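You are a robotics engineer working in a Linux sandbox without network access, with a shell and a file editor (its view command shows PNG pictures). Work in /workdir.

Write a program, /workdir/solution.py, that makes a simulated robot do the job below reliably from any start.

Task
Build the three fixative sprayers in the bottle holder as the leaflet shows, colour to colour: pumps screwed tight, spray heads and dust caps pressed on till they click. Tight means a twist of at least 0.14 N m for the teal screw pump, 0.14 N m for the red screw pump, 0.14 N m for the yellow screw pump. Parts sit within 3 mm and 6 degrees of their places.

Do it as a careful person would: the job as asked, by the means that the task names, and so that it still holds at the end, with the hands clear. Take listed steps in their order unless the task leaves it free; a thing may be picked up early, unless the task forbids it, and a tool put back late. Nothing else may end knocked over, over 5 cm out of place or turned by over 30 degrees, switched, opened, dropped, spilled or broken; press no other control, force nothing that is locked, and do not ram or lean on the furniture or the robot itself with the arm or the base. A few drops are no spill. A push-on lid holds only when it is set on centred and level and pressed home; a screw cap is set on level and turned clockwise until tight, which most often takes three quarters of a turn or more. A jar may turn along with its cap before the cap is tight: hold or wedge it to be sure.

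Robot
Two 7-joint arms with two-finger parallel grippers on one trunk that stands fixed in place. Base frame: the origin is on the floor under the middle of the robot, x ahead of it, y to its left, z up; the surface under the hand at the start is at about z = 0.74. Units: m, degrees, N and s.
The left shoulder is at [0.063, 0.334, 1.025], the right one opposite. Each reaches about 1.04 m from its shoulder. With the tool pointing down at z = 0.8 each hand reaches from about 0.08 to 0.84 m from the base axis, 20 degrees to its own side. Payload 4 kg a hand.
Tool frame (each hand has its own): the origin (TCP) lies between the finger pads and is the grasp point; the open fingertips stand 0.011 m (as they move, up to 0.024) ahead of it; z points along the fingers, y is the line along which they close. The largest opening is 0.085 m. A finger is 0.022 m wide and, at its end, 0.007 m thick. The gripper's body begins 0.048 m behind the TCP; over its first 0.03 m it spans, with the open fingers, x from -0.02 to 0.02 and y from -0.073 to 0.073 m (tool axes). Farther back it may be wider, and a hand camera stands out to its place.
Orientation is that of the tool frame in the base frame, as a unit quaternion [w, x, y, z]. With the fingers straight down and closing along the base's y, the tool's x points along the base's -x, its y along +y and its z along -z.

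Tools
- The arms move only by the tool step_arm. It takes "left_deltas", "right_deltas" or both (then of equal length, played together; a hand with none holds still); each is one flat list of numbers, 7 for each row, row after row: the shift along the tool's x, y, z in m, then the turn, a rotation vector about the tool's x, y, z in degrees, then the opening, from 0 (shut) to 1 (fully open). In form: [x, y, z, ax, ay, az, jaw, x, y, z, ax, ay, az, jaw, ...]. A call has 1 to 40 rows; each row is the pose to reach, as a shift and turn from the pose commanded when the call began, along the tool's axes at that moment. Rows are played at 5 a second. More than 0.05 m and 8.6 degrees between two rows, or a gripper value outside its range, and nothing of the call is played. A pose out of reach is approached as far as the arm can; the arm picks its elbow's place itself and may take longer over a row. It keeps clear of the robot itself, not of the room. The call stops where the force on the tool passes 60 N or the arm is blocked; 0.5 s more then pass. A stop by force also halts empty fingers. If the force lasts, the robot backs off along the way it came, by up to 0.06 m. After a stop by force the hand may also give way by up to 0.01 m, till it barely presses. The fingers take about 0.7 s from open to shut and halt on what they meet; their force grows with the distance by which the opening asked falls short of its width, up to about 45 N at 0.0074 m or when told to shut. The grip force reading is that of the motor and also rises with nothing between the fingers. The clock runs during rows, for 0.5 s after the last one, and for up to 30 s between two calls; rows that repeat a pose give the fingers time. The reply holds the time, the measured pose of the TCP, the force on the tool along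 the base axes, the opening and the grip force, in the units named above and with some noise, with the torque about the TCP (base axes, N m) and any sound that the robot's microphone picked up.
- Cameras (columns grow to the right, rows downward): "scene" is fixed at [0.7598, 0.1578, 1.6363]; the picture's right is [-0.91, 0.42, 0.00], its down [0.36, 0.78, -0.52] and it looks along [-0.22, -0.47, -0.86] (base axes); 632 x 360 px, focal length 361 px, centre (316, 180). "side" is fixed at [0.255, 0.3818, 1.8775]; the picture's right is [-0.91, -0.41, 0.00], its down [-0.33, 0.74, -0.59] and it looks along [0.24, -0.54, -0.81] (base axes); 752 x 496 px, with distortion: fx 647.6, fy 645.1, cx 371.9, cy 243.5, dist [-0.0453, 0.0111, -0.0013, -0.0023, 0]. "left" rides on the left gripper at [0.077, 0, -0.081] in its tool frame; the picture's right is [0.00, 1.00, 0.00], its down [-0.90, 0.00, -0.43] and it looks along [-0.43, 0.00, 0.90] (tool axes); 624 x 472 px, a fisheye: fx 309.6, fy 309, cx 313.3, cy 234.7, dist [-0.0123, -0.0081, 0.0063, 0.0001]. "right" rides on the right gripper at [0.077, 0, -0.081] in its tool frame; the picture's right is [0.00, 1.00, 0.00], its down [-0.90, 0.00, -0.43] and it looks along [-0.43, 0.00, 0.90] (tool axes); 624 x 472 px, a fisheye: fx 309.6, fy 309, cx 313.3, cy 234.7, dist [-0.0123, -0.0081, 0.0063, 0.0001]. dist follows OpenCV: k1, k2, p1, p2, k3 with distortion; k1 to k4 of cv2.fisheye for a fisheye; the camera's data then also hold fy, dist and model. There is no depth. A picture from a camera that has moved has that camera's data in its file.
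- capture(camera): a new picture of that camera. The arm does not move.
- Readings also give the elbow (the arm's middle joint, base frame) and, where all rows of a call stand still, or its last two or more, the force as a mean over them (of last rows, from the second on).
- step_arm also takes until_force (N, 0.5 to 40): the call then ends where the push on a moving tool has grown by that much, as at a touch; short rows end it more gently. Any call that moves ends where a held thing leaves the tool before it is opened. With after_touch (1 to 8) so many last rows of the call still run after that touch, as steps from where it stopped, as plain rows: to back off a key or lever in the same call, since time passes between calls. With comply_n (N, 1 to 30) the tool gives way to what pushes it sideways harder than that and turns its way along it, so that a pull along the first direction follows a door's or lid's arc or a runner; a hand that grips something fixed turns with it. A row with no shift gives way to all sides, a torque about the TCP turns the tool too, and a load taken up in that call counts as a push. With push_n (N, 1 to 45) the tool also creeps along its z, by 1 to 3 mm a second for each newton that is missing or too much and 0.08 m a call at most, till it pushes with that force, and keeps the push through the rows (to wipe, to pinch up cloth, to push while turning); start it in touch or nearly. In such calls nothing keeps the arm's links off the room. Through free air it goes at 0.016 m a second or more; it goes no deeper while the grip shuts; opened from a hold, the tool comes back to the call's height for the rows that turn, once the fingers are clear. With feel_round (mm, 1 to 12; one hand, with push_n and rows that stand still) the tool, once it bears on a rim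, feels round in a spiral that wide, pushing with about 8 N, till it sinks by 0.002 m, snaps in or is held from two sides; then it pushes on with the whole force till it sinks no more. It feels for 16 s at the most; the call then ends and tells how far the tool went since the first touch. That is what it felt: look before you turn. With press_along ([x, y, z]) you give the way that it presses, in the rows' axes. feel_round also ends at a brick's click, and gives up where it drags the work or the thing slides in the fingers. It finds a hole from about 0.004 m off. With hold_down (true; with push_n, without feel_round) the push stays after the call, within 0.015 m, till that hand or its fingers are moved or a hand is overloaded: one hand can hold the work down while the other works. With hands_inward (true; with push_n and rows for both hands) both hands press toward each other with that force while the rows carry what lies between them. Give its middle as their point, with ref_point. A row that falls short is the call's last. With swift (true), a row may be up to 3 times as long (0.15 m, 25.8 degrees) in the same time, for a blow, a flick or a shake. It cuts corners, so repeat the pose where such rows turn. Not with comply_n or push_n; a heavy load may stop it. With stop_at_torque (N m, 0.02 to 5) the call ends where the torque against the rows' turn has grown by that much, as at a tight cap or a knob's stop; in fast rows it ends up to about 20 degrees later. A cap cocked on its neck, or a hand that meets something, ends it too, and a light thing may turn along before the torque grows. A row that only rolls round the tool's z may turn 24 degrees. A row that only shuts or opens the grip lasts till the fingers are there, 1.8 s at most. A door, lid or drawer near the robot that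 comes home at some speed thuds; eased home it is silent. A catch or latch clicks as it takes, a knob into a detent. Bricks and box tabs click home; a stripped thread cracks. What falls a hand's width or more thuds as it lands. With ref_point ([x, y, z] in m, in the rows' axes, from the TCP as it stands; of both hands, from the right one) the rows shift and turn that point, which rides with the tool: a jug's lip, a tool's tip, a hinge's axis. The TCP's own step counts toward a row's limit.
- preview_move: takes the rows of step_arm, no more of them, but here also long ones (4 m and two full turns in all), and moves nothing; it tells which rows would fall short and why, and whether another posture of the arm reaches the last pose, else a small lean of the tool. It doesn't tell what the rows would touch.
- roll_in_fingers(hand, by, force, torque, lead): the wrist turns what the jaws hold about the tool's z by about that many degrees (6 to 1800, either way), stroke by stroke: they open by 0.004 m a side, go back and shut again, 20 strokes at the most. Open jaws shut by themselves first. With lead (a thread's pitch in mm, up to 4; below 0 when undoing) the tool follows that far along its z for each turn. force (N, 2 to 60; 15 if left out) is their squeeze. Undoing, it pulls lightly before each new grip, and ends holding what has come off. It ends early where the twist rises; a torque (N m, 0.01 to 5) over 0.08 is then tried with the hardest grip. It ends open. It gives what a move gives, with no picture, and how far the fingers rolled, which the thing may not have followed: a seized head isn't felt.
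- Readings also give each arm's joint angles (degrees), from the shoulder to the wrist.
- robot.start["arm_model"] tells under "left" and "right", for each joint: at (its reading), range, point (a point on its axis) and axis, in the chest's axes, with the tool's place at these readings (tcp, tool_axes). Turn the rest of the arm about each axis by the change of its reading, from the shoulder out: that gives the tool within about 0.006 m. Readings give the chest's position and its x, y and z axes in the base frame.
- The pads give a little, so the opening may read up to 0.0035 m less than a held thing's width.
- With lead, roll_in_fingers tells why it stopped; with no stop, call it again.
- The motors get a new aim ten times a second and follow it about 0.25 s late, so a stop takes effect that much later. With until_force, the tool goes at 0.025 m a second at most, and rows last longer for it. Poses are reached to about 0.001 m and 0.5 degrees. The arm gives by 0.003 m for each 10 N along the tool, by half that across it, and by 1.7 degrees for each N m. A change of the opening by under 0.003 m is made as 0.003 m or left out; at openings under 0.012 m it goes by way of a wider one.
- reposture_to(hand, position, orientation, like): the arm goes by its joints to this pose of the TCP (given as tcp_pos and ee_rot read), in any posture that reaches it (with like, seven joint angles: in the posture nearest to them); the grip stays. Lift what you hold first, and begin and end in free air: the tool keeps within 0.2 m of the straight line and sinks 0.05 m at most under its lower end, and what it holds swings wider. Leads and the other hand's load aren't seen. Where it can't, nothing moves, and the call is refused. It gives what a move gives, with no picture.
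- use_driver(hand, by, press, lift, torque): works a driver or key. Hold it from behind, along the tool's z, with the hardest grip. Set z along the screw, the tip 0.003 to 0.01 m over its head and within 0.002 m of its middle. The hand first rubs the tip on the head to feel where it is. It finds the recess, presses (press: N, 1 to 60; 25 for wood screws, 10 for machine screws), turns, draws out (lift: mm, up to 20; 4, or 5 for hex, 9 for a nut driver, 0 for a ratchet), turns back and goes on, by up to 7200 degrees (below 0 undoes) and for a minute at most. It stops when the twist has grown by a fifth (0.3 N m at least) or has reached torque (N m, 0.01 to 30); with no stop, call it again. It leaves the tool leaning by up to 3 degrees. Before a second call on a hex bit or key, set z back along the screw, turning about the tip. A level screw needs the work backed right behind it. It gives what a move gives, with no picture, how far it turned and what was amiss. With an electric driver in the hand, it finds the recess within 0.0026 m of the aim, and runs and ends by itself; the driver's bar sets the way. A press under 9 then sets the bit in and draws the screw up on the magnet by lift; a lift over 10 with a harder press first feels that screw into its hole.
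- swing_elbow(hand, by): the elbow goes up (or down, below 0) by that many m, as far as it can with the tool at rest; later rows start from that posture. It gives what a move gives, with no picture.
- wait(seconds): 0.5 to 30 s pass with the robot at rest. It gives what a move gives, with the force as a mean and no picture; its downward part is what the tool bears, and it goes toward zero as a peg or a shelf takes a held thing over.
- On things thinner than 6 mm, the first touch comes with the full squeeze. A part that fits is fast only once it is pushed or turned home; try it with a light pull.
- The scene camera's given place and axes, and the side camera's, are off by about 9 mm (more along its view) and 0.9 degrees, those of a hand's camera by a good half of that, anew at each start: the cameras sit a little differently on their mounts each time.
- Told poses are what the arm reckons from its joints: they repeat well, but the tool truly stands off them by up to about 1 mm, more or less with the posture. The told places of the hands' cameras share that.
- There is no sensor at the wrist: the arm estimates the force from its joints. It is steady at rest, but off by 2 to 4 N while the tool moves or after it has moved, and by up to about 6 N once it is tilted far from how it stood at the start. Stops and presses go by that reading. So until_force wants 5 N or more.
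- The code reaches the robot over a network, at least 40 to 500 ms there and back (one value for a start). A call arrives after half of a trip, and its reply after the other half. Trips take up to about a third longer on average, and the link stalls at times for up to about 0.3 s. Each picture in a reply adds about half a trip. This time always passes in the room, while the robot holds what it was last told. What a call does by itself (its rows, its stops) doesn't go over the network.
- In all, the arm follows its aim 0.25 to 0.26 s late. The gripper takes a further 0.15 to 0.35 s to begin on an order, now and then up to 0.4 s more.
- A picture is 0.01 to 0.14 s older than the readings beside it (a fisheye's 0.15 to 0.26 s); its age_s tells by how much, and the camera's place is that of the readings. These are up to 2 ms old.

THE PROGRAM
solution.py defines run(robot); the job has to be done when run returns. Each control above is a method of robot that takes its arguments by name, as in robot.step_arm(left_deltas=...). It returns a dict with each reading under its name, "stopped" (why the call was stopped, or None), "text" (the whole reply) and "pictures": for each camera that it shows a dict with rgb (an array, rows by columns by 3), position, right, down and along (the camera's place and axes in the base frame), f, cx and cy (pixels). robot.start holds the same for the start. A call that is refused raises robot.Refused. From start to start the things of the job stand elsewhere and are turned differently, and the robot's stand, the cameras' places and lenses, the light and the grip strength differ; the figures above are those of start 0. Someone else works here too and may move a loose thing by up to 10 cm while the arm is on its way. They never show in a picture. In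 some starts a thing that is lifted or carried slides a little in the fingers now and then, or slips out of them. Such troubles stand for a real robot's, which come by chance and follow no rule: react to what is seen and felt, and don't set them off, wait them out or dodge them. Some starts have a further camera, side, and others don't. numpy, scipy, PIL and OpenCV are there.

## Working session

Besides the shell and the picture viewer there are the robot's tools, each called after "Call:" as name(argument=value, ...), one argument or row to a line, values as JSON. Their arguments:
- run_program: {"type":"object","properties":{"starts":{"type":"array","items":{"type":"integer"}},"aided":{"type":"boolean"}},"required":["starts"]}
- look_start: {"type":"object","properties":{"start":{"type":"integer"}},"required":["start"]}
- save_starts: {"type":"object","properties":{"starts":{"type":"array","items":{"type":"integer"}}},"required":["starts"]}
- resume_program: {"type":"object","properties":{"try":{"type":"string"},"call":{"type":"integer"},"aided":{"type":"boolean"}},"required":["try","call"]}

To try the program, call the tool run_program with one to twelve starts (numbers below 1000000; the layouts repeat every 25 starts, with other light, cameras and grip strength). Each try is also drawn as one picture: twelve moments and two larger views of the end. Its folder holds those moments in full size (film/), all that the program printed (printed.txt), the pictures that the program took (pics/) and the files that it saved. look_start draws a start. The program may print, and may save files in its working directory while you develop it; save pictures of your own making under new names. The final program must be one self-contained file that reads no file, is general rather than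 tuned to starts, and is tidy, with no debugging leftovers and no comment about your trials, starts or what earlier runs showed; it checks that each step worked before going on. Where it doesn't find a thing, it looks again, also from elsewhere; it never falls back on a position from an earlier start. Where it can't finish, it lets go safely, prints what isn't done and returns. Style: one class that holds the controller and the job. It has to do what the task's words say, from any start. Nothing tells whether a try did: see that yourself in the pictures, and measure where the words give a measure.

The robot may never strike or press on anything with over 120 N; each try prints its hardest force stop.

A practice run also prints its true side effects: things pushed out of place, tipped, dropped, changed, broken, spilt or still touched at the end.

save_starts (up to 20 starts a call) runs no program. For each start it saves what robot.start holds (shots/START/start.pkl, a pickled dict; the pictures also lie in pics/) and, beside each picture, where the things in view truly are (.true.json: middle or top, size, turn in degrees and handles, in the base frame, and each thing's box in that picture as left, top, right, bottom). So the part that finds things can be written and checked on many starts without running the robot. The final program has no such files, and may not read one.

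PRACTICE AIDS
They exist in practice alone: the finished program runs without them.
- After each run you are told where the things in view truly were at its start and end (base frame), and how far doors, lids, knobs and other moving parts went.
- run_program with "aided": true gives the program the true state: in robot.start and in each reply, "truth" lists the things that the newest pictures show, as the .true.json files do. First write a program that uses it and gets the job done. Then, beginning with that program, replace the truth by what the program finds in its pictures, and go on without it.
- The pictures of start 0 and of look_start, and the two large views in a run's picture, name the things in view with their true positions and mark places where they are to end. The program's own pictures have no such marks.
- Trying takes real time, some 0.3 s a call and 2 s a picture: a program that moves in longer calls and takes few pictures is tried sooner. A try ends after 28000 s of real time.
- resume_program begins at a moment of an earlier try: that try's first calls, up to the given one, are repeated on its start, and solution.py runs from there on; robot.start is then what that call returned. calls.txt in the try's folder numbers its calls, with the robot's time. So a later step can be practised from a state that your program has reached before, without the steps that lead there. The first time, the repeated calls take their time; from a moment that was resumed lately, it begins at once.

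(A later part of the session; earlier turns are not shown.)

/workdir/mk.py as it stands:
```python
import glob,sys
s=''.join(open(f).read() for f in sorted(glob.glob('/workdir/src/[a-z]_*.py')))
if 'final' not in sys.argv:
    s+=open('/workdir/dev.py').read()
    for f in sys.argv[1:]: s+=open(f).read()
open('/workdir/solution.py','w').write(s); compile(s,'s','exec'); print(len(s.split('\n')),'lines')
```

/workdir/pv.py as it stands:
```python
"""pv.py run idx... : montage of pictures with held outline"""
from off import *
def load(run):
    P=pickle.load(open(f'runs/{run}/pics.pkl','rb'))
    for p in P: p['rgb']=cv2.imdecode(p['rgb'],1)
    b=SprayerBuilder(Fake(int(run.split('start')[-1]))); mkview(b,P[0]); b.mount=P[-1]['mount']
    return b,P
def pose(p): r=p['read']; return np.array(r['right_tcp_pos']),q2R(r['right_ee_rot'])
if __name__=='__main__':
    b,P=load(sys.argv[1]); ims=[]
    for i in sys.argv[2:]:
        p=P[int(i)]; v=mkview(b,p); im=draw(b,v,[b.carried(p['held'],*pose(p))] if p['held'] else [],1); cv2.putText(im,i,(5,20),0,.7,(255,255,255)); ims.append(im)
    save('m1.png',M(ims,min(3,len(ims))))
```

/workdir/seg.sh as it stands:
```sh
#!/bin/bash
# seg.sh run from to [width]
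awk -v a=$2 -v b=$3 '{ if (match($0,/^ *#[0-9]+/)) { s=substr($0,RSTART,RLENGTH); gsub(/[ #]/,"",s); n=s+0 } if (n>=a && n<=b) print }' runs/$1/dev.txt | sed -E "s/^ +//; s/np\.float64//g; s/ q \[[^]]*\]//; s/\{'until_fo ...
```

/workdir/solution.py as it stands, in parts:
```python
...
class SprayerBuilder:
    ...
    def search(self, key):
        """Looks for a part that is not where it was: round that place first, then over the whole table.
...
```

Call:
run_program(
  starts=[322,303,314,318],
  aided=true,
)

```text
start 322: the program ran to its end; ended at 1530 s after 684 calls; force stops 0; side effects: none; picture: runs/034_start322/film.png
truly, at the start (base frame, m): small teal bottle middle [0.726, -0.173, 0.796], turned -41.0 degrees; small red bottle middle [0.813, -0.218, 0.796], turned 59.0 degrees; small yellow bottle middle [0.731, -0.051, 0.796], turned 117.0 degrees; teal screw pump middle [0.639, -0.552, 0.753], turned 78.0 degrees; teal spray head middle [0.576, -0.159, 0.748], turned 120.0 degrees; teal dust cap middle [0.61, -0.244, 0.754], turned 144.0 degrees; red screw pump middle [0.552, -0.295, 0.753], turned 80.0 degrees; red spray head middle [0.507, -0.087, 0.748], turned 149.0 degrees; red dust cap middle [0.622, -0.668, 0.754], turned 88.0 degrees; yellow screw pump middle [0.815, -0.328, 0.753], turned -9.0 degrees; yellow spray head middle [0.777, -0.398, 0.748], turned 89.0 degrees; yellow dust cap middle [0.644, -0.413, 0.754], turned 32.0 degrees; red hand rest stick middle [0.734, 0.071, 0.758], turned 0.0 degrees
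truly, at the end (base frame, m): small teal bottle middle [0.699, -0.256, 0.804], turned 41.0 degrees; small red bottle middle [0.699, -0.34, 0.804], turned 75.0 degrees; small yellow bottle middle [0.699, -0.425, 0.804], turned -128.0 degrees; teal screw pump middle [0.699, -0.256, 0.823], turned -90.0 degrees; teal spray head middle [0.699, -0.256, 0.88], turned 106.0 degrees; teal dust cap middle [0.699, -0.256, 0.878], turned 114.0 degrees; red screw pump middle [0.699, -0.34, 0.823], turned 159.0 degrees; red spray head middle [0.699, -0.34, 0.88], turned -4.0 degrees; red dust cap middle [0.699, -0.34, 0.878], turned 5.0 degrees; yellow screw pump middle [0.699, -0.425, 0.823], turned -122.0 degrees; yellow spray head middle [0.699, -0.425, 0.88], turned 97.0 degrees; yellow dust cap middle [0.699, -0.425, 0.878], turned 2.0 degrees; pump stand middle [0.727, -0.55, 0.786], turned 24.0 degrees
The yellow bottle slipped out of the fingers.
The teal pump is tight at 0.29 N m.
The red pump slipped out of the fingers.
The red pump is tight at 0.34 N m.
The yellow pump is tight at 0.26 N m.
The red head slipped out of the fingers.
The red cap slipped out of the fingers.
All three sprayers are built.
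calls 684 pics 99 clock 1529.9 real 1213 done 12

start 303: the program ran to its end; ended at 1981 s after 775 calls; force stops 0; side effects: none; picture: runs/034_start303/film.png
truly, at the start (base frame, m): small teal bottle middle [0.497, -0.216, 0.796], turned -31.0 degrees; small red bottle middle [0.404, -0.231, 0.796], turned 88.0 degrees; small yellow bottle middle [0.556, -0.006, 0.796], turned -4.0 degrees; teal screw pump middle [0.777, -0.588, 0.753], turned 71.0 degrees; teal spray head middle [0.7, -0.351, 0.748], turned -87.0 degrees; teal dust cap middle [0.69, -0.4, 0.754], turned -120.0 degrees; red screw pump middle [0.521, -0.582, 0.753], turned -8.0 degrees; red spray head middle [0.408, -0.074, 0.748], turned -164.0 degrees; red dust cap middle [0.704, -0.268, 0.754], turned 35.0 degrees; yellow screw pump middle [0.567, -0.69, 0.753], turned 95.0 degrees; yellow spray head middle [0.436, -0.302, 0.748], turned 3.0 degrees; yellow dust cap middle [0.695, -0.497, 0.754], turned 19.0 degrees; pump stand middle [0.63, -0.608, 0.786], turned 0.0 degrees; red hand rest stick middle [0.634, 0.071, 0.758], turned 0.0 degrees; dust trough middle [0.634, 0.128, 0.763], turned 0.0 degrees; grey batten rest middle [0.635, 0.16, 0.749], turned -90.0 degrees
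truly, at the end (base frame, m): small teal bottle middle [0.6, -0.255, 0.804], turned -26.0 degrees; small red bottle middle [0.599, -0.34, 0.804], turned 59.0 degrees; small yellow bottle middle [0.599, -0.426, 0.804], turned -143.0 degrees; teal screw pump middle [0.6, -0.255, 0.823], turned -89.0 degrees; teal spray head middle [0.6, -0.255, 0.88], turned -90.0 degrees; teal dust cap middle [0.6, -0.255, 0.878], turned 90.0 degrees; red screw pump middle [0.599, -0.34, 0.823], turned -90.0 degrees; red spray head middle [0.599, -0.34, 0.88], turned 158.0 degrees; red dust cap middle [0.599, -0.34, 0.878], turned 27.0 degrees; yellow screw pump middle [0.599, -0.426, 0.823], turned 159.0 degrees; yellow spray head middle [0.599, -0.426, 0.88], turned -131.0 degrees; yellow dust cap middle [0.599, -0.426, 0.878], turned 20.0 degrees; easel base middle [0.61, 0.45, 0.755], turned -90.0 degrees; ledge rail middle [0.634, 0.245, 0.766], turned 0.0 degrees; pump stand middle [0.63, -0.608, 0.786], turned 0.0 degrees; top rail middle [0.634, 0.188, 0.759], turned 0.0 degrees
The red bottle slipped out of the fingers.
The teal pump slipped out of the fingers.
The teal pump is tight at 0.35 N m.
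The red pump is tight at 0.50 N m.
The yellow pump is tight at 0.24 N m.
The teal head did not go in and is set down for a new grip.
The yellow head slipped out of the fingers.
The yellow head did not go in and is set down for a new grip.
The yellow head did not go in and is set down for a new grip.
The yellow head did not go in and is set down for a new grip.
The teal cap slipped out of the fingers.
All three sprayers are built.
calls 775 pics 122 clock 1980.2 real 1525 done 12

start 314: the program ran to its end; ended at 1488 s after 668 calls; force stops 0; side effects: none; picture: runs/034_start314/film.png
truly, at the start (base frame, m): small teal bottle middle [0.836, -0.12, 0.796], turned 170.0 degrees; small red bottle middle [0.597, -0.077, 0.796], turned -127.0 degrees; small yellow bottle middle [0.497, -0.286, 0.796], turned 143.0 degrees; teal screw pump middle [0.516, -0.418, 0.753], turned -33.0 degrees; teal spray head middle [0.502, -0.094, 0.748], turned 113.0 degrees; teal dust cap middle [0.691, -0.477, 0.754], turned 136.0 degrees; red screw pump middle [0.663, -0.221, 0.753], turned -14.0 degrees; red spray head middle [0.519, -0.175, 0.748], turned -172.0 degrees; red dust cap middle [0.502, -0.513, 0.754], turned -30.0 degrees; yellow screw pump middle [0.468, -0.394, 0.753], turned 111.0 degrees; yellow spray head middle [0.734, -0.182, 0.748], turned 49.0 degrees; yellow dust cap middle [0.703, -0.355, 0.754], turned -123.0 degrees; pump stand middle [0.63, -0.558, 0.786], turned 0.0 degrees; red hand rest stick middle [0.634, 0.121, 0.758], turned 0.0 degrees; dust trough middle [0.634, 0.178, 0.763], turned 0.0 degrees; sprayer leaflet middle [0.87, -0.385, 0.873], turned -89.0 degrees
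truly, at the end (base frame, m): small teal bottle middle [0.599, -0.205, 0.804], turned -149.0 degrees; small red bottle middle [0.599, -0.289, 0.804], turned 140.0 degrees; small yellow bottle middle [0.599, -0.375, 0.804], turned -37.0 degrees; teal screw pump middle [0.599, -0.205, 0.823], turned 60.0 degrees; teal spray head middle [0.599, -0.205, 0.88], turned 91.0 degrees; teal dust cap middle [0.599, -0.205, 0.878], turned -149.0 degrees; red screw pump middle [0.599, -0.289, 0.823], turned -166.0 degrees; red spray head middle [0.599, -0.289, 0.881], turned 170.0 degrees; red dust cap middle [0.599, -0.289, 0.878], turned -7.0 degrees; yellow screw pump middle [0.599, -0.375, 0.823], turned -105.0 degrees; yellow spray head middle [0.599, -0.375, 0.88], turned -103.0 degrees; yellow dust cap middle [0.599, -0.375, 0.878], turned -123.0 degrees; ledge rail middle [0.634, 0.295, 0.766], turned 0.0 degrees; pump stand middle [0.63, -0.558, 0.786], turned 0.0 degrees; easel base middle [0.61, 0.5, 0.755], turned -90.0 degrees; top rail middle [0.634, 0.238, 0.759], turned 0.0 degrees
The red bottle slipped out of the fingers.
The teal pump is tight at 0.51 N m.
The red pump is tight at 0.36 N m.
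The yellow pump slipped out of the fingers.
The yellow pump is tight at 0.46 N m.
The red head slipped out of the fingers.
The teal cap slipped out of the fingers.
All three sprayers are built.
calls 668 pics 104 clock 1488.4 real 1153 done 12

start 318: the program ran to its end; ended at 1645 s after 700 calls; force stops 0; side effects: none; picture: runs/034_start318/film.png
truly, at the start (base frame, m): small teal bottle middle [0.707, -0.28, 0.796], turned -141.0 degrees; small red bottle middle [0.546, -0.116, 0.796], turned 28.0 degrees; small yellow bottle middle [0.567, -0.026, 0.796], turned -58.0 degrees; teal screw pump middle [0.719, -0.41, 0.753], turned 143.0 degrees; teal spray head middle [0.708, -0.193, 0.748], turned -36.0 degrees; teal dust cap middle [0.774, -0.633, 0.754], turned 80.0 degrees; red screw pump middle [0.542, -0.632, 0.753], turned 109.0 degrees; red spray head middle [0.663, -0.428, 0.748], turned -23.0 degrees; red dust cap middle [0.482, -0.287, 0.754], turned 122.0 degrees; yellow screw pump middle [0.464, -0.607, 0.753], turned -160.0 degrees; yellow spray head middle [0.649, -0.067, 0.748], turned -21.0 degrees; yellow dust cap middle [0.5, -0.43, 0.754], turned -65.0 degrees; pump stand middle [0.607, -0.56, 0.786], turned -1.0 degrees; red hand rest stick middle [0.634, 0.071, 0.758], turned 0.0 degrees; dust trough middle [0.634, 0.128, 0.763], turned 0.0 degrees
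truly, at the end (base frame, m): small teal bottle middle [0.599, -0.255, 0.804], turned -48.0 degrees; small red bottle middle [0.599, -0.34, 0.804], turned -112.0 degrees; small yellow bottle middle [0.599, -0.425, 0.804], turned -163.0 degrees; teal screw pump middle [0.599, -0.255, 0.823], turned -115.0 degrees; teal spray head middle [0.599, -0.255, 0.88], turned -46.0 degrees; teal dust cap middle [0.599, -0.255, 0.878], turned 119.0 degrees; red screw pump middle [0.599, -0.34, 0.823], turned -157.0 degrees; red spray head middle [0.599, -0.34, 0.88], turned -20.0 degrees; red dust cap middle [0.599, -0.34, 0.878], turned 130.0 degrees; yellow screw pump middle [0.599, -0.425, 0.823], turned 125.0 degrees; yellow spray head middle [0.599, -0.425, 0.881], turned -59.0 degrees; yellow dust cap middle [0.599, -0.425, 0.878], turned -56.0 degrees; pump stand middle [0.607, -0.56, 0.786], turned -1.0 degrees; easel base middle [0.609, 0.45, 0.755], turned -90.0 degrees; ledge rail middle [0.634, 0.245, 0.766], turned 0.0 degrees; top rail middle [0.634, 0.188, 0.759], turned 0.0 degrees
The yellow bottle slipped out of the fingers.
The teal pump is tight at 0.34 N m.
The red pump is tight at 0.34 N m.
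The yellow pump slipped out of the fingers.
The yellow pump is tight at 0.38 N m.
The red head slipped out of the fingers.
The red cap slipped out of the fingers.
All three sprayers are built.
calls 700 pics 102 clock 1644.8 real 1275 done 12
```

```bash
cd /workdir && python3 sm.py 034; grep -nE "EXPECT|measure_hold|<plan|<confirm" runs/034_start303/dev.txt | grep -A0 -E "head|measure_hold" | sed -E 's/ +/ /g' | cut -c1-230 | tail -42
```

```text
034_start303 b0@27:+ | b1@42: FORCED#50 | b1@52: exT searchT+ | b2@84:+ | p0@99: reloc | p0@110: exT FORCED#125 thud#126 | p0@127: exT searchT reloc | p0@156: exT-.... 0.48+ | p1@240:-.... 0.28 0.59+ | p2@343:-.... 0.41+ | h0@420: exT HOLD? ins! | h0@440: exT snap+ | h1@472: snap+ | h2@503: FORCED#511 thud#512 | h2@513: exT searchT reloc | h2@537: exT HOLD? ins! | h2@560: exT HOLD? ins! | h2@580: exT HOLD? ins! | h2@600: exT- snap aboveT+ | c0@659: FORCED#667 thud#668 | c0@669: exT searchT gap0.003+ snap aboveT+ | c1@723: snap+ | c2@748: snap+
034_start314 b0@27:+ | b1@42: FORCED#50 | b1@52: exT searchT+ | b2@85:+ | p0@100: reloc | p0@111: exT-.... 0.49+ | p1@196: reloc gap0.004 | p1@207: exT-.... 0.41+ | p2@292: FORCED#300 thud#301 | p2@302: repo exT searchT !!FORCE#338 !!FORCE#339 repo-..... 0.53+ | h0@411:- snap aboveT+ | h1@463: FORCED#471 thud#472 | h1@473: exT searchT gap0.003 snap+ | h2@515: take! | h2@522: exT searchT snap+ | c0@565: FORCED#574 thud#575 | c0@576: exT searchT snap+ | c1@616: snap+ | c2@640: snap+
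034_start318 b0@27:+ | b1@42:+ | b2@57: FORCED#65 thud#66 | b2@67: exT searchT reloc | b2@96: exT+ | p0@118: gap0.002-.... 0.21 0.37+ | p1@223: gap0.003-.... 0.36+ | p2@300: FORCED#309 thud#310 | p2@311: repo exT searchT-.... 0.43+ | h0@407:- snap aboveT+ | h1@455: FORCED#463 thud#464 | h1@465: exT searchT reloc gap0.001 | h1@488: exT- snap aboveT+ | h2@544: snap+ | c0@570: snap+ | c1@597: FORCED#605 thud#606 | c1@607: exT searchT reloc gap0.003 | c1@633: exT snap+ | c2@664: exT snap+
034_start322 b0@27:+ | b1@42:+ | b2@57: FORCED#65 thud#66 | b2@67: exT searchT reloc | b2@95: exT+ | p0@120:-..... 0.47+ | p1@219: FORCED#227 thud#228 | p1@229: exT searchT-.... 0.53+ | p2@333: reloc | p2@344: exT-.... 0.46+ | h0@441: snap+ | h1@471: FORCED#479 thud#480 | h1@481: exT searchT reloc | h1@510: exT snap+ | h2@546: snap+ | c0@575: snap+ | c1@605: FORCED#614 thud#615 | c1@616: exT searchT snap+ | c2@656: gap0.004 snap+
770: <confirm head0 [ 0.6019 -0.1015 0.7469] ax [ 0. -0. 1.] m 0.81 | err [-1.1 -2.5 -1.1] tilt 0/0 
780: EXPECT [0.0001 0. 0.0199] [-0.006 0. -1. ] head0 [ 0.5999 -0.258 0.9185] ax [-0. -0. 1.] m 0.81 | err [-1.1 -1. -1.5] tilt 0/0
781: >measure_hold .
782: <measure_hold True [0.0005 0.001 0.0199] [-0.006 0. -1. ] head0 [ 0.6005 -0.2589 0.9185] ax [-0. -0. 1.] m 0.81 | err [-0.5 -1.9 -1.5] tilt 0/0
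--
816: <confirm head1 [ 0.4084 -0.0757 0.7471] ax [0. 0. 1.] m 0.85 | err [ 0.4 -1.7 -0.9] tilt 0/0 
826: EXPECT [-0.0001 0. 0.02 ] [ 0.002 -0. -1. ] head1 [ 0.5993 -0.342 0.9205] ax [-0.01 0.01 1. ] m 0.85 | err [-0.7 -1. -1.5] tilt 0/1
827: >measure_hold .
828: <measure_hold True [0.0005 0.001 0.02 ] [ 0.002 -0. -1. ] head1 [ 0.5999 -0.343 0.9205] ax [-0.01 0.01 1. ] m 0.85 | err [-0.1 -2. -1.5] tilt 0/1
--
867: <confirm head2 [ 0.4352 -0.3037 0.7471] ax [ 0. -0. 1.] m 0.96 | err [-0.8 -1.7 -0.9] tilt 0/0 
--
909: <confirm head2 [ 0.3396 -0.3233 0.7477] ax [-0. 0. -1.] m 0.92 | err [ 0.6 -1.3 -0.3] tilt 180/180 
--
945: <confirm head2 [ 0.4991 -0.1411 0.7474] ax [ 0.45 -0.89 0.08] m 0.91 | err [ 0.1 -2.1 0.4] tilt 85/90 
956: EXPECT [-0.0026 0. 0.0221] [-0.94 -0. -0.341] head2 [ 0.5992 -0.4271 0.9184] ax [ 0. -0. 1.] m 0.91 | err [ 0.2 -0.1 0.4] tilt 0/5
957: >measure_hold .
958: <measure_hold False [-0.0026 0. 0.0221] [-0.94 -0. -0.341] head2 [ 0.5992 -0.4271 0.9184] ax [ 0. -0. 1.] m 0.91 | err [ 0.2 -0.1 0.4] tilt 0/5
--
987: <confirm head2 [ 0.6031 -0.1024 0.7466] ax [-0.92 0.39 0.07] m 0.94 | err [-0.9 -2.4 -0.4] tilt 86/90 
997: EXPECT [-0.0064 0. 0.0214] [-0.94 0. -0.341] head2 [ 0.6006 -0.4283 0.9194] ax [0. 0.01 1. ] m 0.94 | err [ 0.6 -0.3 -0.6] tilt 0/4
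998: >measure_hold .
999: <measure_hold False [-0.0064 0. 0.0214] [-0.94 0. -0.341] head2 [ 0.6006 -0.4283 0.9194] ax [0. 0.01 1. ] m 0.94 | err [ 0.6 -0.3 -0.6] tilt 0/4
--
1028: <confirm head2 [ 0.6012 -0.1058 0.7467] ax [-0.93 0.37 0.02] m 0.94 | err [ 0.2 -1.8 -0.3] tilt 89/90 
1038: EXPECT [-0.0084 0. 0.0219] [-0.707 -0. -0.707] head2 [ 0.5994 -0.4278 0.9203] ax [0. 0.01 1. ] m 0.94 | err [ 0.4 -1.8 -0.7] tilt 0/1
1039: >measure_hold .
1040: <measure_hold False [-0.0084 0. 0.0219] [-0.707 -0. -0.707] head2 [ 0.5994 -0.4278 0.9203] ax [0. 0.01 1. ] m 0.94 | err [ 0.4 -1.8 -0.7] tilt 0/1
--
1069: <confirm head2 [ 0.4965 -0.1457 0.7473] ax [ 0. -0. 1.] m 0.82 | err [ 0.5 -1.7 -0.7] tilt 0/0 
1079: EXPECT [0.0002 0. 0.0203] [ 0.005 -0. -1. ] head2 [ 0.5985 -0.4285 0.92 ] ax [-0. 0.01 1. ] m 0.82 | err [-0.5 -0.5 -1. ] tilt 0/1
1080: >measure_hold .
1081: <measure_hold True [0.0006 0.0012 0.0203] [ 0.005 -0. -1. ] head2 [ 0.5986 -0.4298 0.92 ] ax [-0. 0.01 1. ] m 0.82 | err [-0.4 -1.8 -1. ] tilt 0/1
--
1203: >measure_hold .
1204: <measure_hold True [-0.0064 -0.0006 0.0206] [-0.938 -0. -0.345] cap0 [ 0.5997 -0.2586 0.9287] ax [-0. 0. 1.] m 0.97 | err [ 0.7 -2.6 0.7] tilt 0/4
--
1269: >measure_hold .
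1270: <measure_hold True [0.0002 0.0017 0.0226] [ 0. -0. -1.] cap1 [ 0.5994 -0.3445 0.9261] ax [0. 0. 1.] m 0.97 | err [ 0.4 -2.5 -0.9] tilt 0/1
--
1314: >measure_hold .
1315: <measure_hold True [0. 0.0016 0.0228] [ 0. -0. -1.] cap2 [ 0.5983 -0.4304 0.9269] ax [ 0. -0. 1.] m 0.78 | err [-0.7 -2.4 -1.1] tilt 0/0
```

```bash
cd /workdir && ./seg.sh 034_start314 326 346 300 | grep -v "^[<>]holl"; grep -nE "FORCED|#33[6-9] |#34[0-3] " runs/034_start314/dev.txt | grep -o "#3.. \|q \[[^]]*\]" | paste - - | head; grep -B3 -A2 "measure_hold False" runs/034_start303/dev.txt | grep -E "PIC|measure_hold F" | cut -c1-200
```

```text
#326 step 12 uf8 789.5 [0.4922 -0.3818 0.7793] F [0.1 -0.8 -0.8] Tz 0.3 w 0.0474 
#327 step 3 uf8 790.9 [0.4951 -0.3834 0.7738] F [0.6 -0.8 -1.5] Tz 0.32 w 0.0474 
#328 step 4 792.9 [0.4951 -0.3833 0.7738] F [0.6 -0.9 -1.3] Tz 0.32 w 0.0289 
#329 step 4 794.4 [0.495 -0.3836 0.7798] F [0.6 0.0 -1.7] Tz 0.1 w 0.0289 
#330 step 8 797.0 [0.4951 -0.3833 0.8602] F [0.4 -1.1 -1.7] Tz 0.01 w 0.0289 
<take True 
>insert
#331 step 32 804.1 [0.5854 -0.3871 0.9697] F [-0.8 0.2 -2.7] Tz -0.04 w 0.0289 
#332 PIC 57
EXPECT [-0.005 0. 0.0194] [-0.94 0. -0.342] pump2 [ 0.5994 -0.3729 0.9678] ax [-0. -0. 1.] m 0.92 | err [0.5 0.1 0. ] tilt 0/1
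>measure_hold .
<measure_hold True [-0.0046 -0.0006 0.0196] [-0.94 -0.002 -0.342] pump2 [ 0.5998 -0.3733 0.9673] ax [-0. -0. 1.] m 0.92 | err [ 0.9 -0.2 -0.4] tilt 0/1
>lower_in [ 0.587 -0.3876 0.8615] . [ 0.587 -0.3876 0.9585]
#333 step 2 805.6 [0.5869 -0.3878 0.9582] F [-0.8 -0.6 0.0] Tz 0.13 w 0.0289 
#334 step 22 uf6 810.6 [0.5869 -0.3877 0.8626] F [-0.5 0.2 0.9] Tz 0.06 w 0.0289 stopped in row 22 force
<lower_in True 
#335 step 4 812.6 [0.5868 -0.3877 0.8626] F [-0.4 0.3 0.0] Tz 0.06 w 0.0466 
#336 step 7 814.7 [0.5468 -0.4277 0.8826] F [-0.3 -0.7 -1.7] Tz 0.02 w 0.0466 
<insert True 
>inspect pump 2
#337 step 25 821.0 [0.5605 -0.3685 0.9196] F [0.1 0.5 -0.8] Tz 0.15 w 0.0851 
#338 step 20 824.4 [0.5661 -0.345 0.9342] F [-0.6 -1.0 -1.0] Tz -0.09 w 0.0851 ['right hand out of reach approached as far as the arm can: row 10 (row 10: joint 7 at its end (1 is at the sho']
>go_by_joints [ 0.5713 -0.3216 0.9488] .
#339 step 10 825.3 [0.5662 -0.3461 0.9381] F [0.5 -1.0 -1.7] Tz -0.1 w 0.0851 ['right hand out of reach approached as far as the arm can: row 1 (row 1: joint 7 at its end (1 is at the shoul']
#340 repo 0 836.4 [0.571 -0.3218 1.0991] F [0.9 -1.7 -0.4] Tz -0.04 w 0.0851 
#341 step 8 838.7 [0.5718 -0.3225 0.949] F [1.0 -1.6 -0.7] Tz 0.04 w 0.0851 
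<go_by_joints True 
#342 PIC 58
top pump2 m 0.96 rise 6.6 socket off [ 1.3 -0.9 57.1] b[ 600 -375 804]t0 p[ 600 -375 829]t0
<inspect False 
>screw 2
#343 step 11 842.7 [0.6001 -0.3744 0.9259] F [0.5 -1.7 -1.3] Tz -0.01 w 0.0355 
>grip_step [ 0.6001 -0.3742 0.8929] .
#344 step 7 uf8 844.7 [0.5995 -0.3739 0.8997] F [1.0 -0.8 -1.2] Tz 0.07 w 0.0355 
#345 step 3 uf8 846.0 [0.6006 -0.3741 0.8927] F [0.2 -0.8 -1.3] Tz 0.04 w 0.0355 
#346 step 4 847.9 [0.6005 -0.3743 0.8934] F [0.4 -1.0 0.9] Tz 0.04 w 0.0196 
<grip_step True 
>stroke 12 0.0
>bear_down 12
#336 	q [-90, 92, -82, 112, -141, -26, 61]
#337 	q [-61, 48, -81, 118, -100, -41, 127]
#338 	q [-39, 68, -102, 108, -89, -97, 175]
#339 	q [-39, 68, -103, 108, -89, -98, 176]
#340 	q [17, 20, -3, 80, 33, 76, 93]
#341 	q [20, 28, 1, 97, 40, 55, 77]
#342 	#343 
q [-15, 38, -18, 76, 12, 67, 135]	
    #436 PIC 64
    <measure_hold False [0.0005 0.     0.0199] [-0.001  0.    -1.   ] head0 [ 0.6003 -0.2575  0.9193] ax [ 0. -0.  1.] m 0.60 | err [ -2.7  -1.5 -50.7] tilt 0/2
    #556 PIC 86
    <measure_hold False [-0.0026  0.      0.0221] [-0.94  -0.    -0.341] head2 [ 0.5992 -0.4271  0.9184] ax [ 0. -0.  1.] m 0.91 | err [ 0.2 -0.1  0.4] tilt 0/5
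    #576 PIC 91
    <measure_hold False [-0.0064  0.      0.0214] [-0.94   0.    -0.341] head2 [ 0.6006 -0.4283  0.9194] ax [0.   0.01 1.  ] m 0.94 | err [ 0.6 -0.3 -0.6] tilt 0/4
    #596 PIC 96
    <measure_hold False [-0.0084  0.      0.0219] [-0.707 -0.    -0.707] head2 [ 0.5994 -0.4278  0.9203] ax [0.   0.01 1.  ] m 0.94 | err [ 0.4 -1.8 -0.7] tilt 0/1
```

```bash
cd /workdir && python3 pv.py 034_start303 64 86 96 && ./seg.sh 034_start303 420 442 200 | grep -v "^[<>]holl"
```

```text
#420 PIC 59
top pump2 m 0.96 rise 0.6 socket off [ 0.6 -0.6 51.1] b[ 599 -426 804]t0 p[ 599 -426 823]t0
<inspect True 
<fit_part True 
>fit_part head 0
>examine ('head' 0)
#421 step 25 1114.4 [0.6531 -0.3546 0.9415] F [0.2 0.3 -0.9] Tz 0.13 w 0.0851 
#422 step 16 1118.7 [0.7132 -0.3424 0.8243] F [0.9 0.6 -1.9] Tz 0.01 w 0.0851 
#423 PIC 60
#424 step 20 1124.4 [0.6851 -0.3653 0.8257] F [0.2 1.5 -1.6] Tz -0.03 w 0.0851 
#425 PIC 61
#426 step 13 1128.8 [0.711 -0.3469 0.8259] F [0.6 -0.3 -1.4] Tz -0.02 w 0.0851 
#427 PIC 62
<examine True 
>plan head0 [ 0.7012 -0.3662 0.747 ] ax [-0. -0. 1.] m 0.69 | err [-0.8 -2.2 -1. ] tilt 0/0
<plan pose [ 0.7012 -0.3662 0.7672] z [ 0. 0. -1.] x [0.5 0.87 0. ] w 0.014 open 0.032 gap 0.015 True 
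>take
#428 step 7 1133.1 [0.7008 -0.3662 0.8273] F [0.7 0.6 -2.5] Tz 0.14 w 0.0319 
#429 PIC 63
>confirm head0 [ 0.7012 -0.3662 0.747 ] ax [-0. -0. 1.] m 0.69 | err [-0.8 -2.2 -1. ] tilt 0/0 .
<confirm head0 [ 0.7014 -0.366 0.747 ] ax [-0. -0. 1.] m 0.60 | err [-0.6 -2. -1. ] tilt 0/0 
#430 step 12 uf8 1137.3 [0.7013 -0.3662 0.7742] F [1.6 -0.1 -0.6] Tz 0.13 w 0.0319 
#431 step 3 uf8 1138.9 [0.7013 -0.3666 0.7667] F [1.3 0.9 -0.8] Tz 0.14 w 0.0319 
#432 step 4 1141.5 [0.7013 -0.3665 0.7669] F [1.3 0.9 -0.8] Tz 0.15 w 0.0147 
#433 step 4 1143.4 [0.7022 -0.3659 0.7729] F [0.3 -0.1 -2.0] Tz -0.14 w 0.0147 
#434 step 8 1146.3 [0.7012 -0.3663 0.853] F [0.7 0.5 -2.6] Tz 0.23 w 0.0147 
<take True 
>insert
#435 step 10 1149.3 [0.5999 -0.2577 0.9392] F [1.1 0.5 -2.0] Tz 0.0 w 0.0117 
#436 PIC 64
EXPECT [0.0005 0. 0.0199] [-0.001 0. -1. ] head0 [ 0.6003 -0.2575 0.9193] ax [ 0. -0. 1.] m 0.60 | err [ -2.7 -1.5 -50.7] tilt 0/2
>measure_hold .
<measure_hold False [0.0005 0. 0.0199] [-0.001 0. -1. ] head0 [ 0.6003 -0.2575 0.9193] ax [ 0. -0. 1.] m 0.60 | err [ -2.7 -1.5 -50.7] tilt 0/2
<insert False 
>put_down
#437 step 11 1153.4 [0.6003 -0.1055 0.8174] F [0.7 -0.3 -2.7] Tz 0.09 w 0.0117 
#438 step 12 uf6 1156.9 [0.5994 -0.1046 0.7642] F [2.6 0.3 -1.8] Tz 0.2 w 0.0117 
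#439 step 4 1159.1 [0.5995 -0.1046 0.7646] F [2.5 0.2 -1.7] Tz 0.2 w 0.0328 
#440 step 7 1161.6 [0.5993 -0.1051 0.8243] F [1.8 0.0 -1.9] Tz 0.01 w 0.0328 
<put_down None 
<fit_part False 
>fit_part head 0
>examine ('head' 0)
#441 step 18 1166.8 [0.6169 -0.1396 0.8188] F [-0.4 -0.1 -1.4] Tz 0.18 w 0.0851 
#442 PIC 65
```

View /workdir/m1.png

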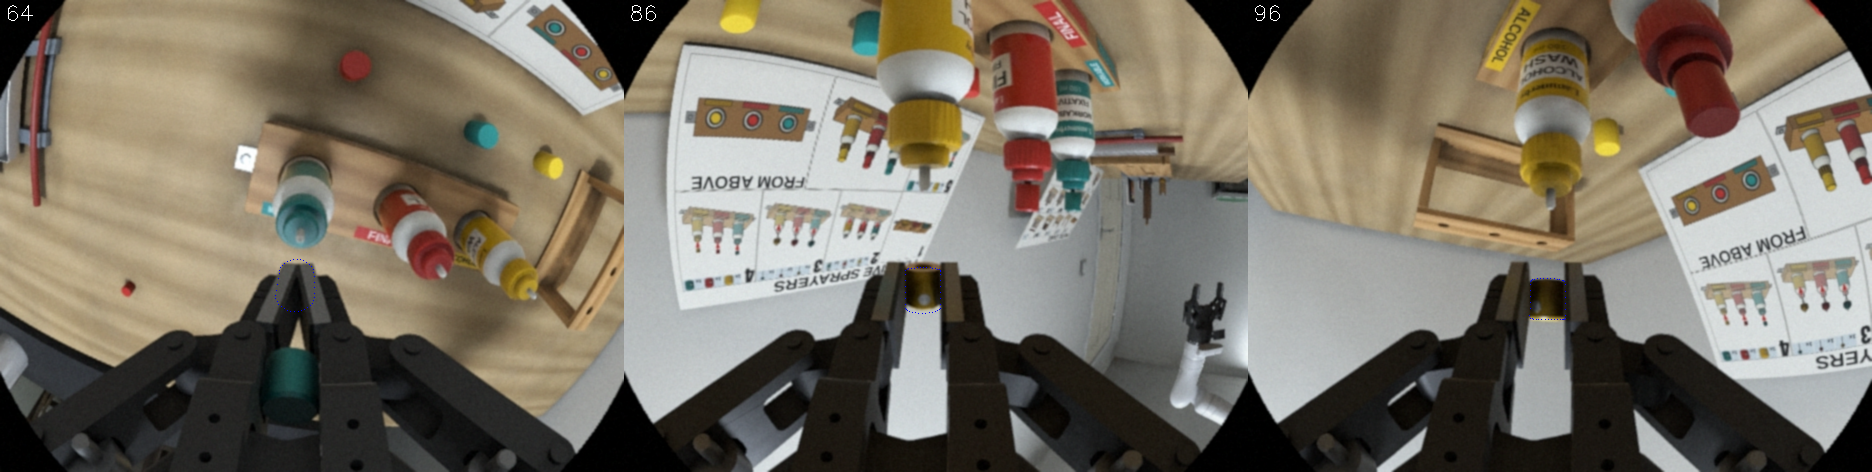

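```bash
cd /workdir && python3 mk.py final && rm -rf src_v3 && cp -r src src_v3 && cp solution.py solution_final_v3.py && awk 'length>120' solution.py | wc -l && python3 - <<'E'
import ast,re
s=open('solution.py').read(); t=ast.parse(s)
print([n.name for n in t.body if isinstance(n,ast.ClassDef)],[n.name for n in t.body if isinstance(n,ast.FunctionDef)])
print([l for l in s.split('\n') if re.search(r'open\(|pickle|truth|debug|trial|TODO|sleep',l)])
defs=[n.name for n in ast.walk(t) if isinstance(n,ast.FunctionDef)]
print('unused',[d for d in defs if len(re.findall(r'\b'+d+r'\b',s))<2])
consts=re.findall(r'\b[A-Z][A-Z_]{2,}\b',s); print('unused consts',[c for c in set(consts) if consts.count(c)<2])
E
```

```text
1540 lines
0
['SprayerBuilder'] ['unit', 'about', 'angle_between', 'frame_along', 'ramp', 'name_of', 'run']
[]
unused ['__init__']
unused consts ['BORDER_REPLICATE', 'TCP', 'INTER_LINEAR', 'BORDER_CONSTANT']
```

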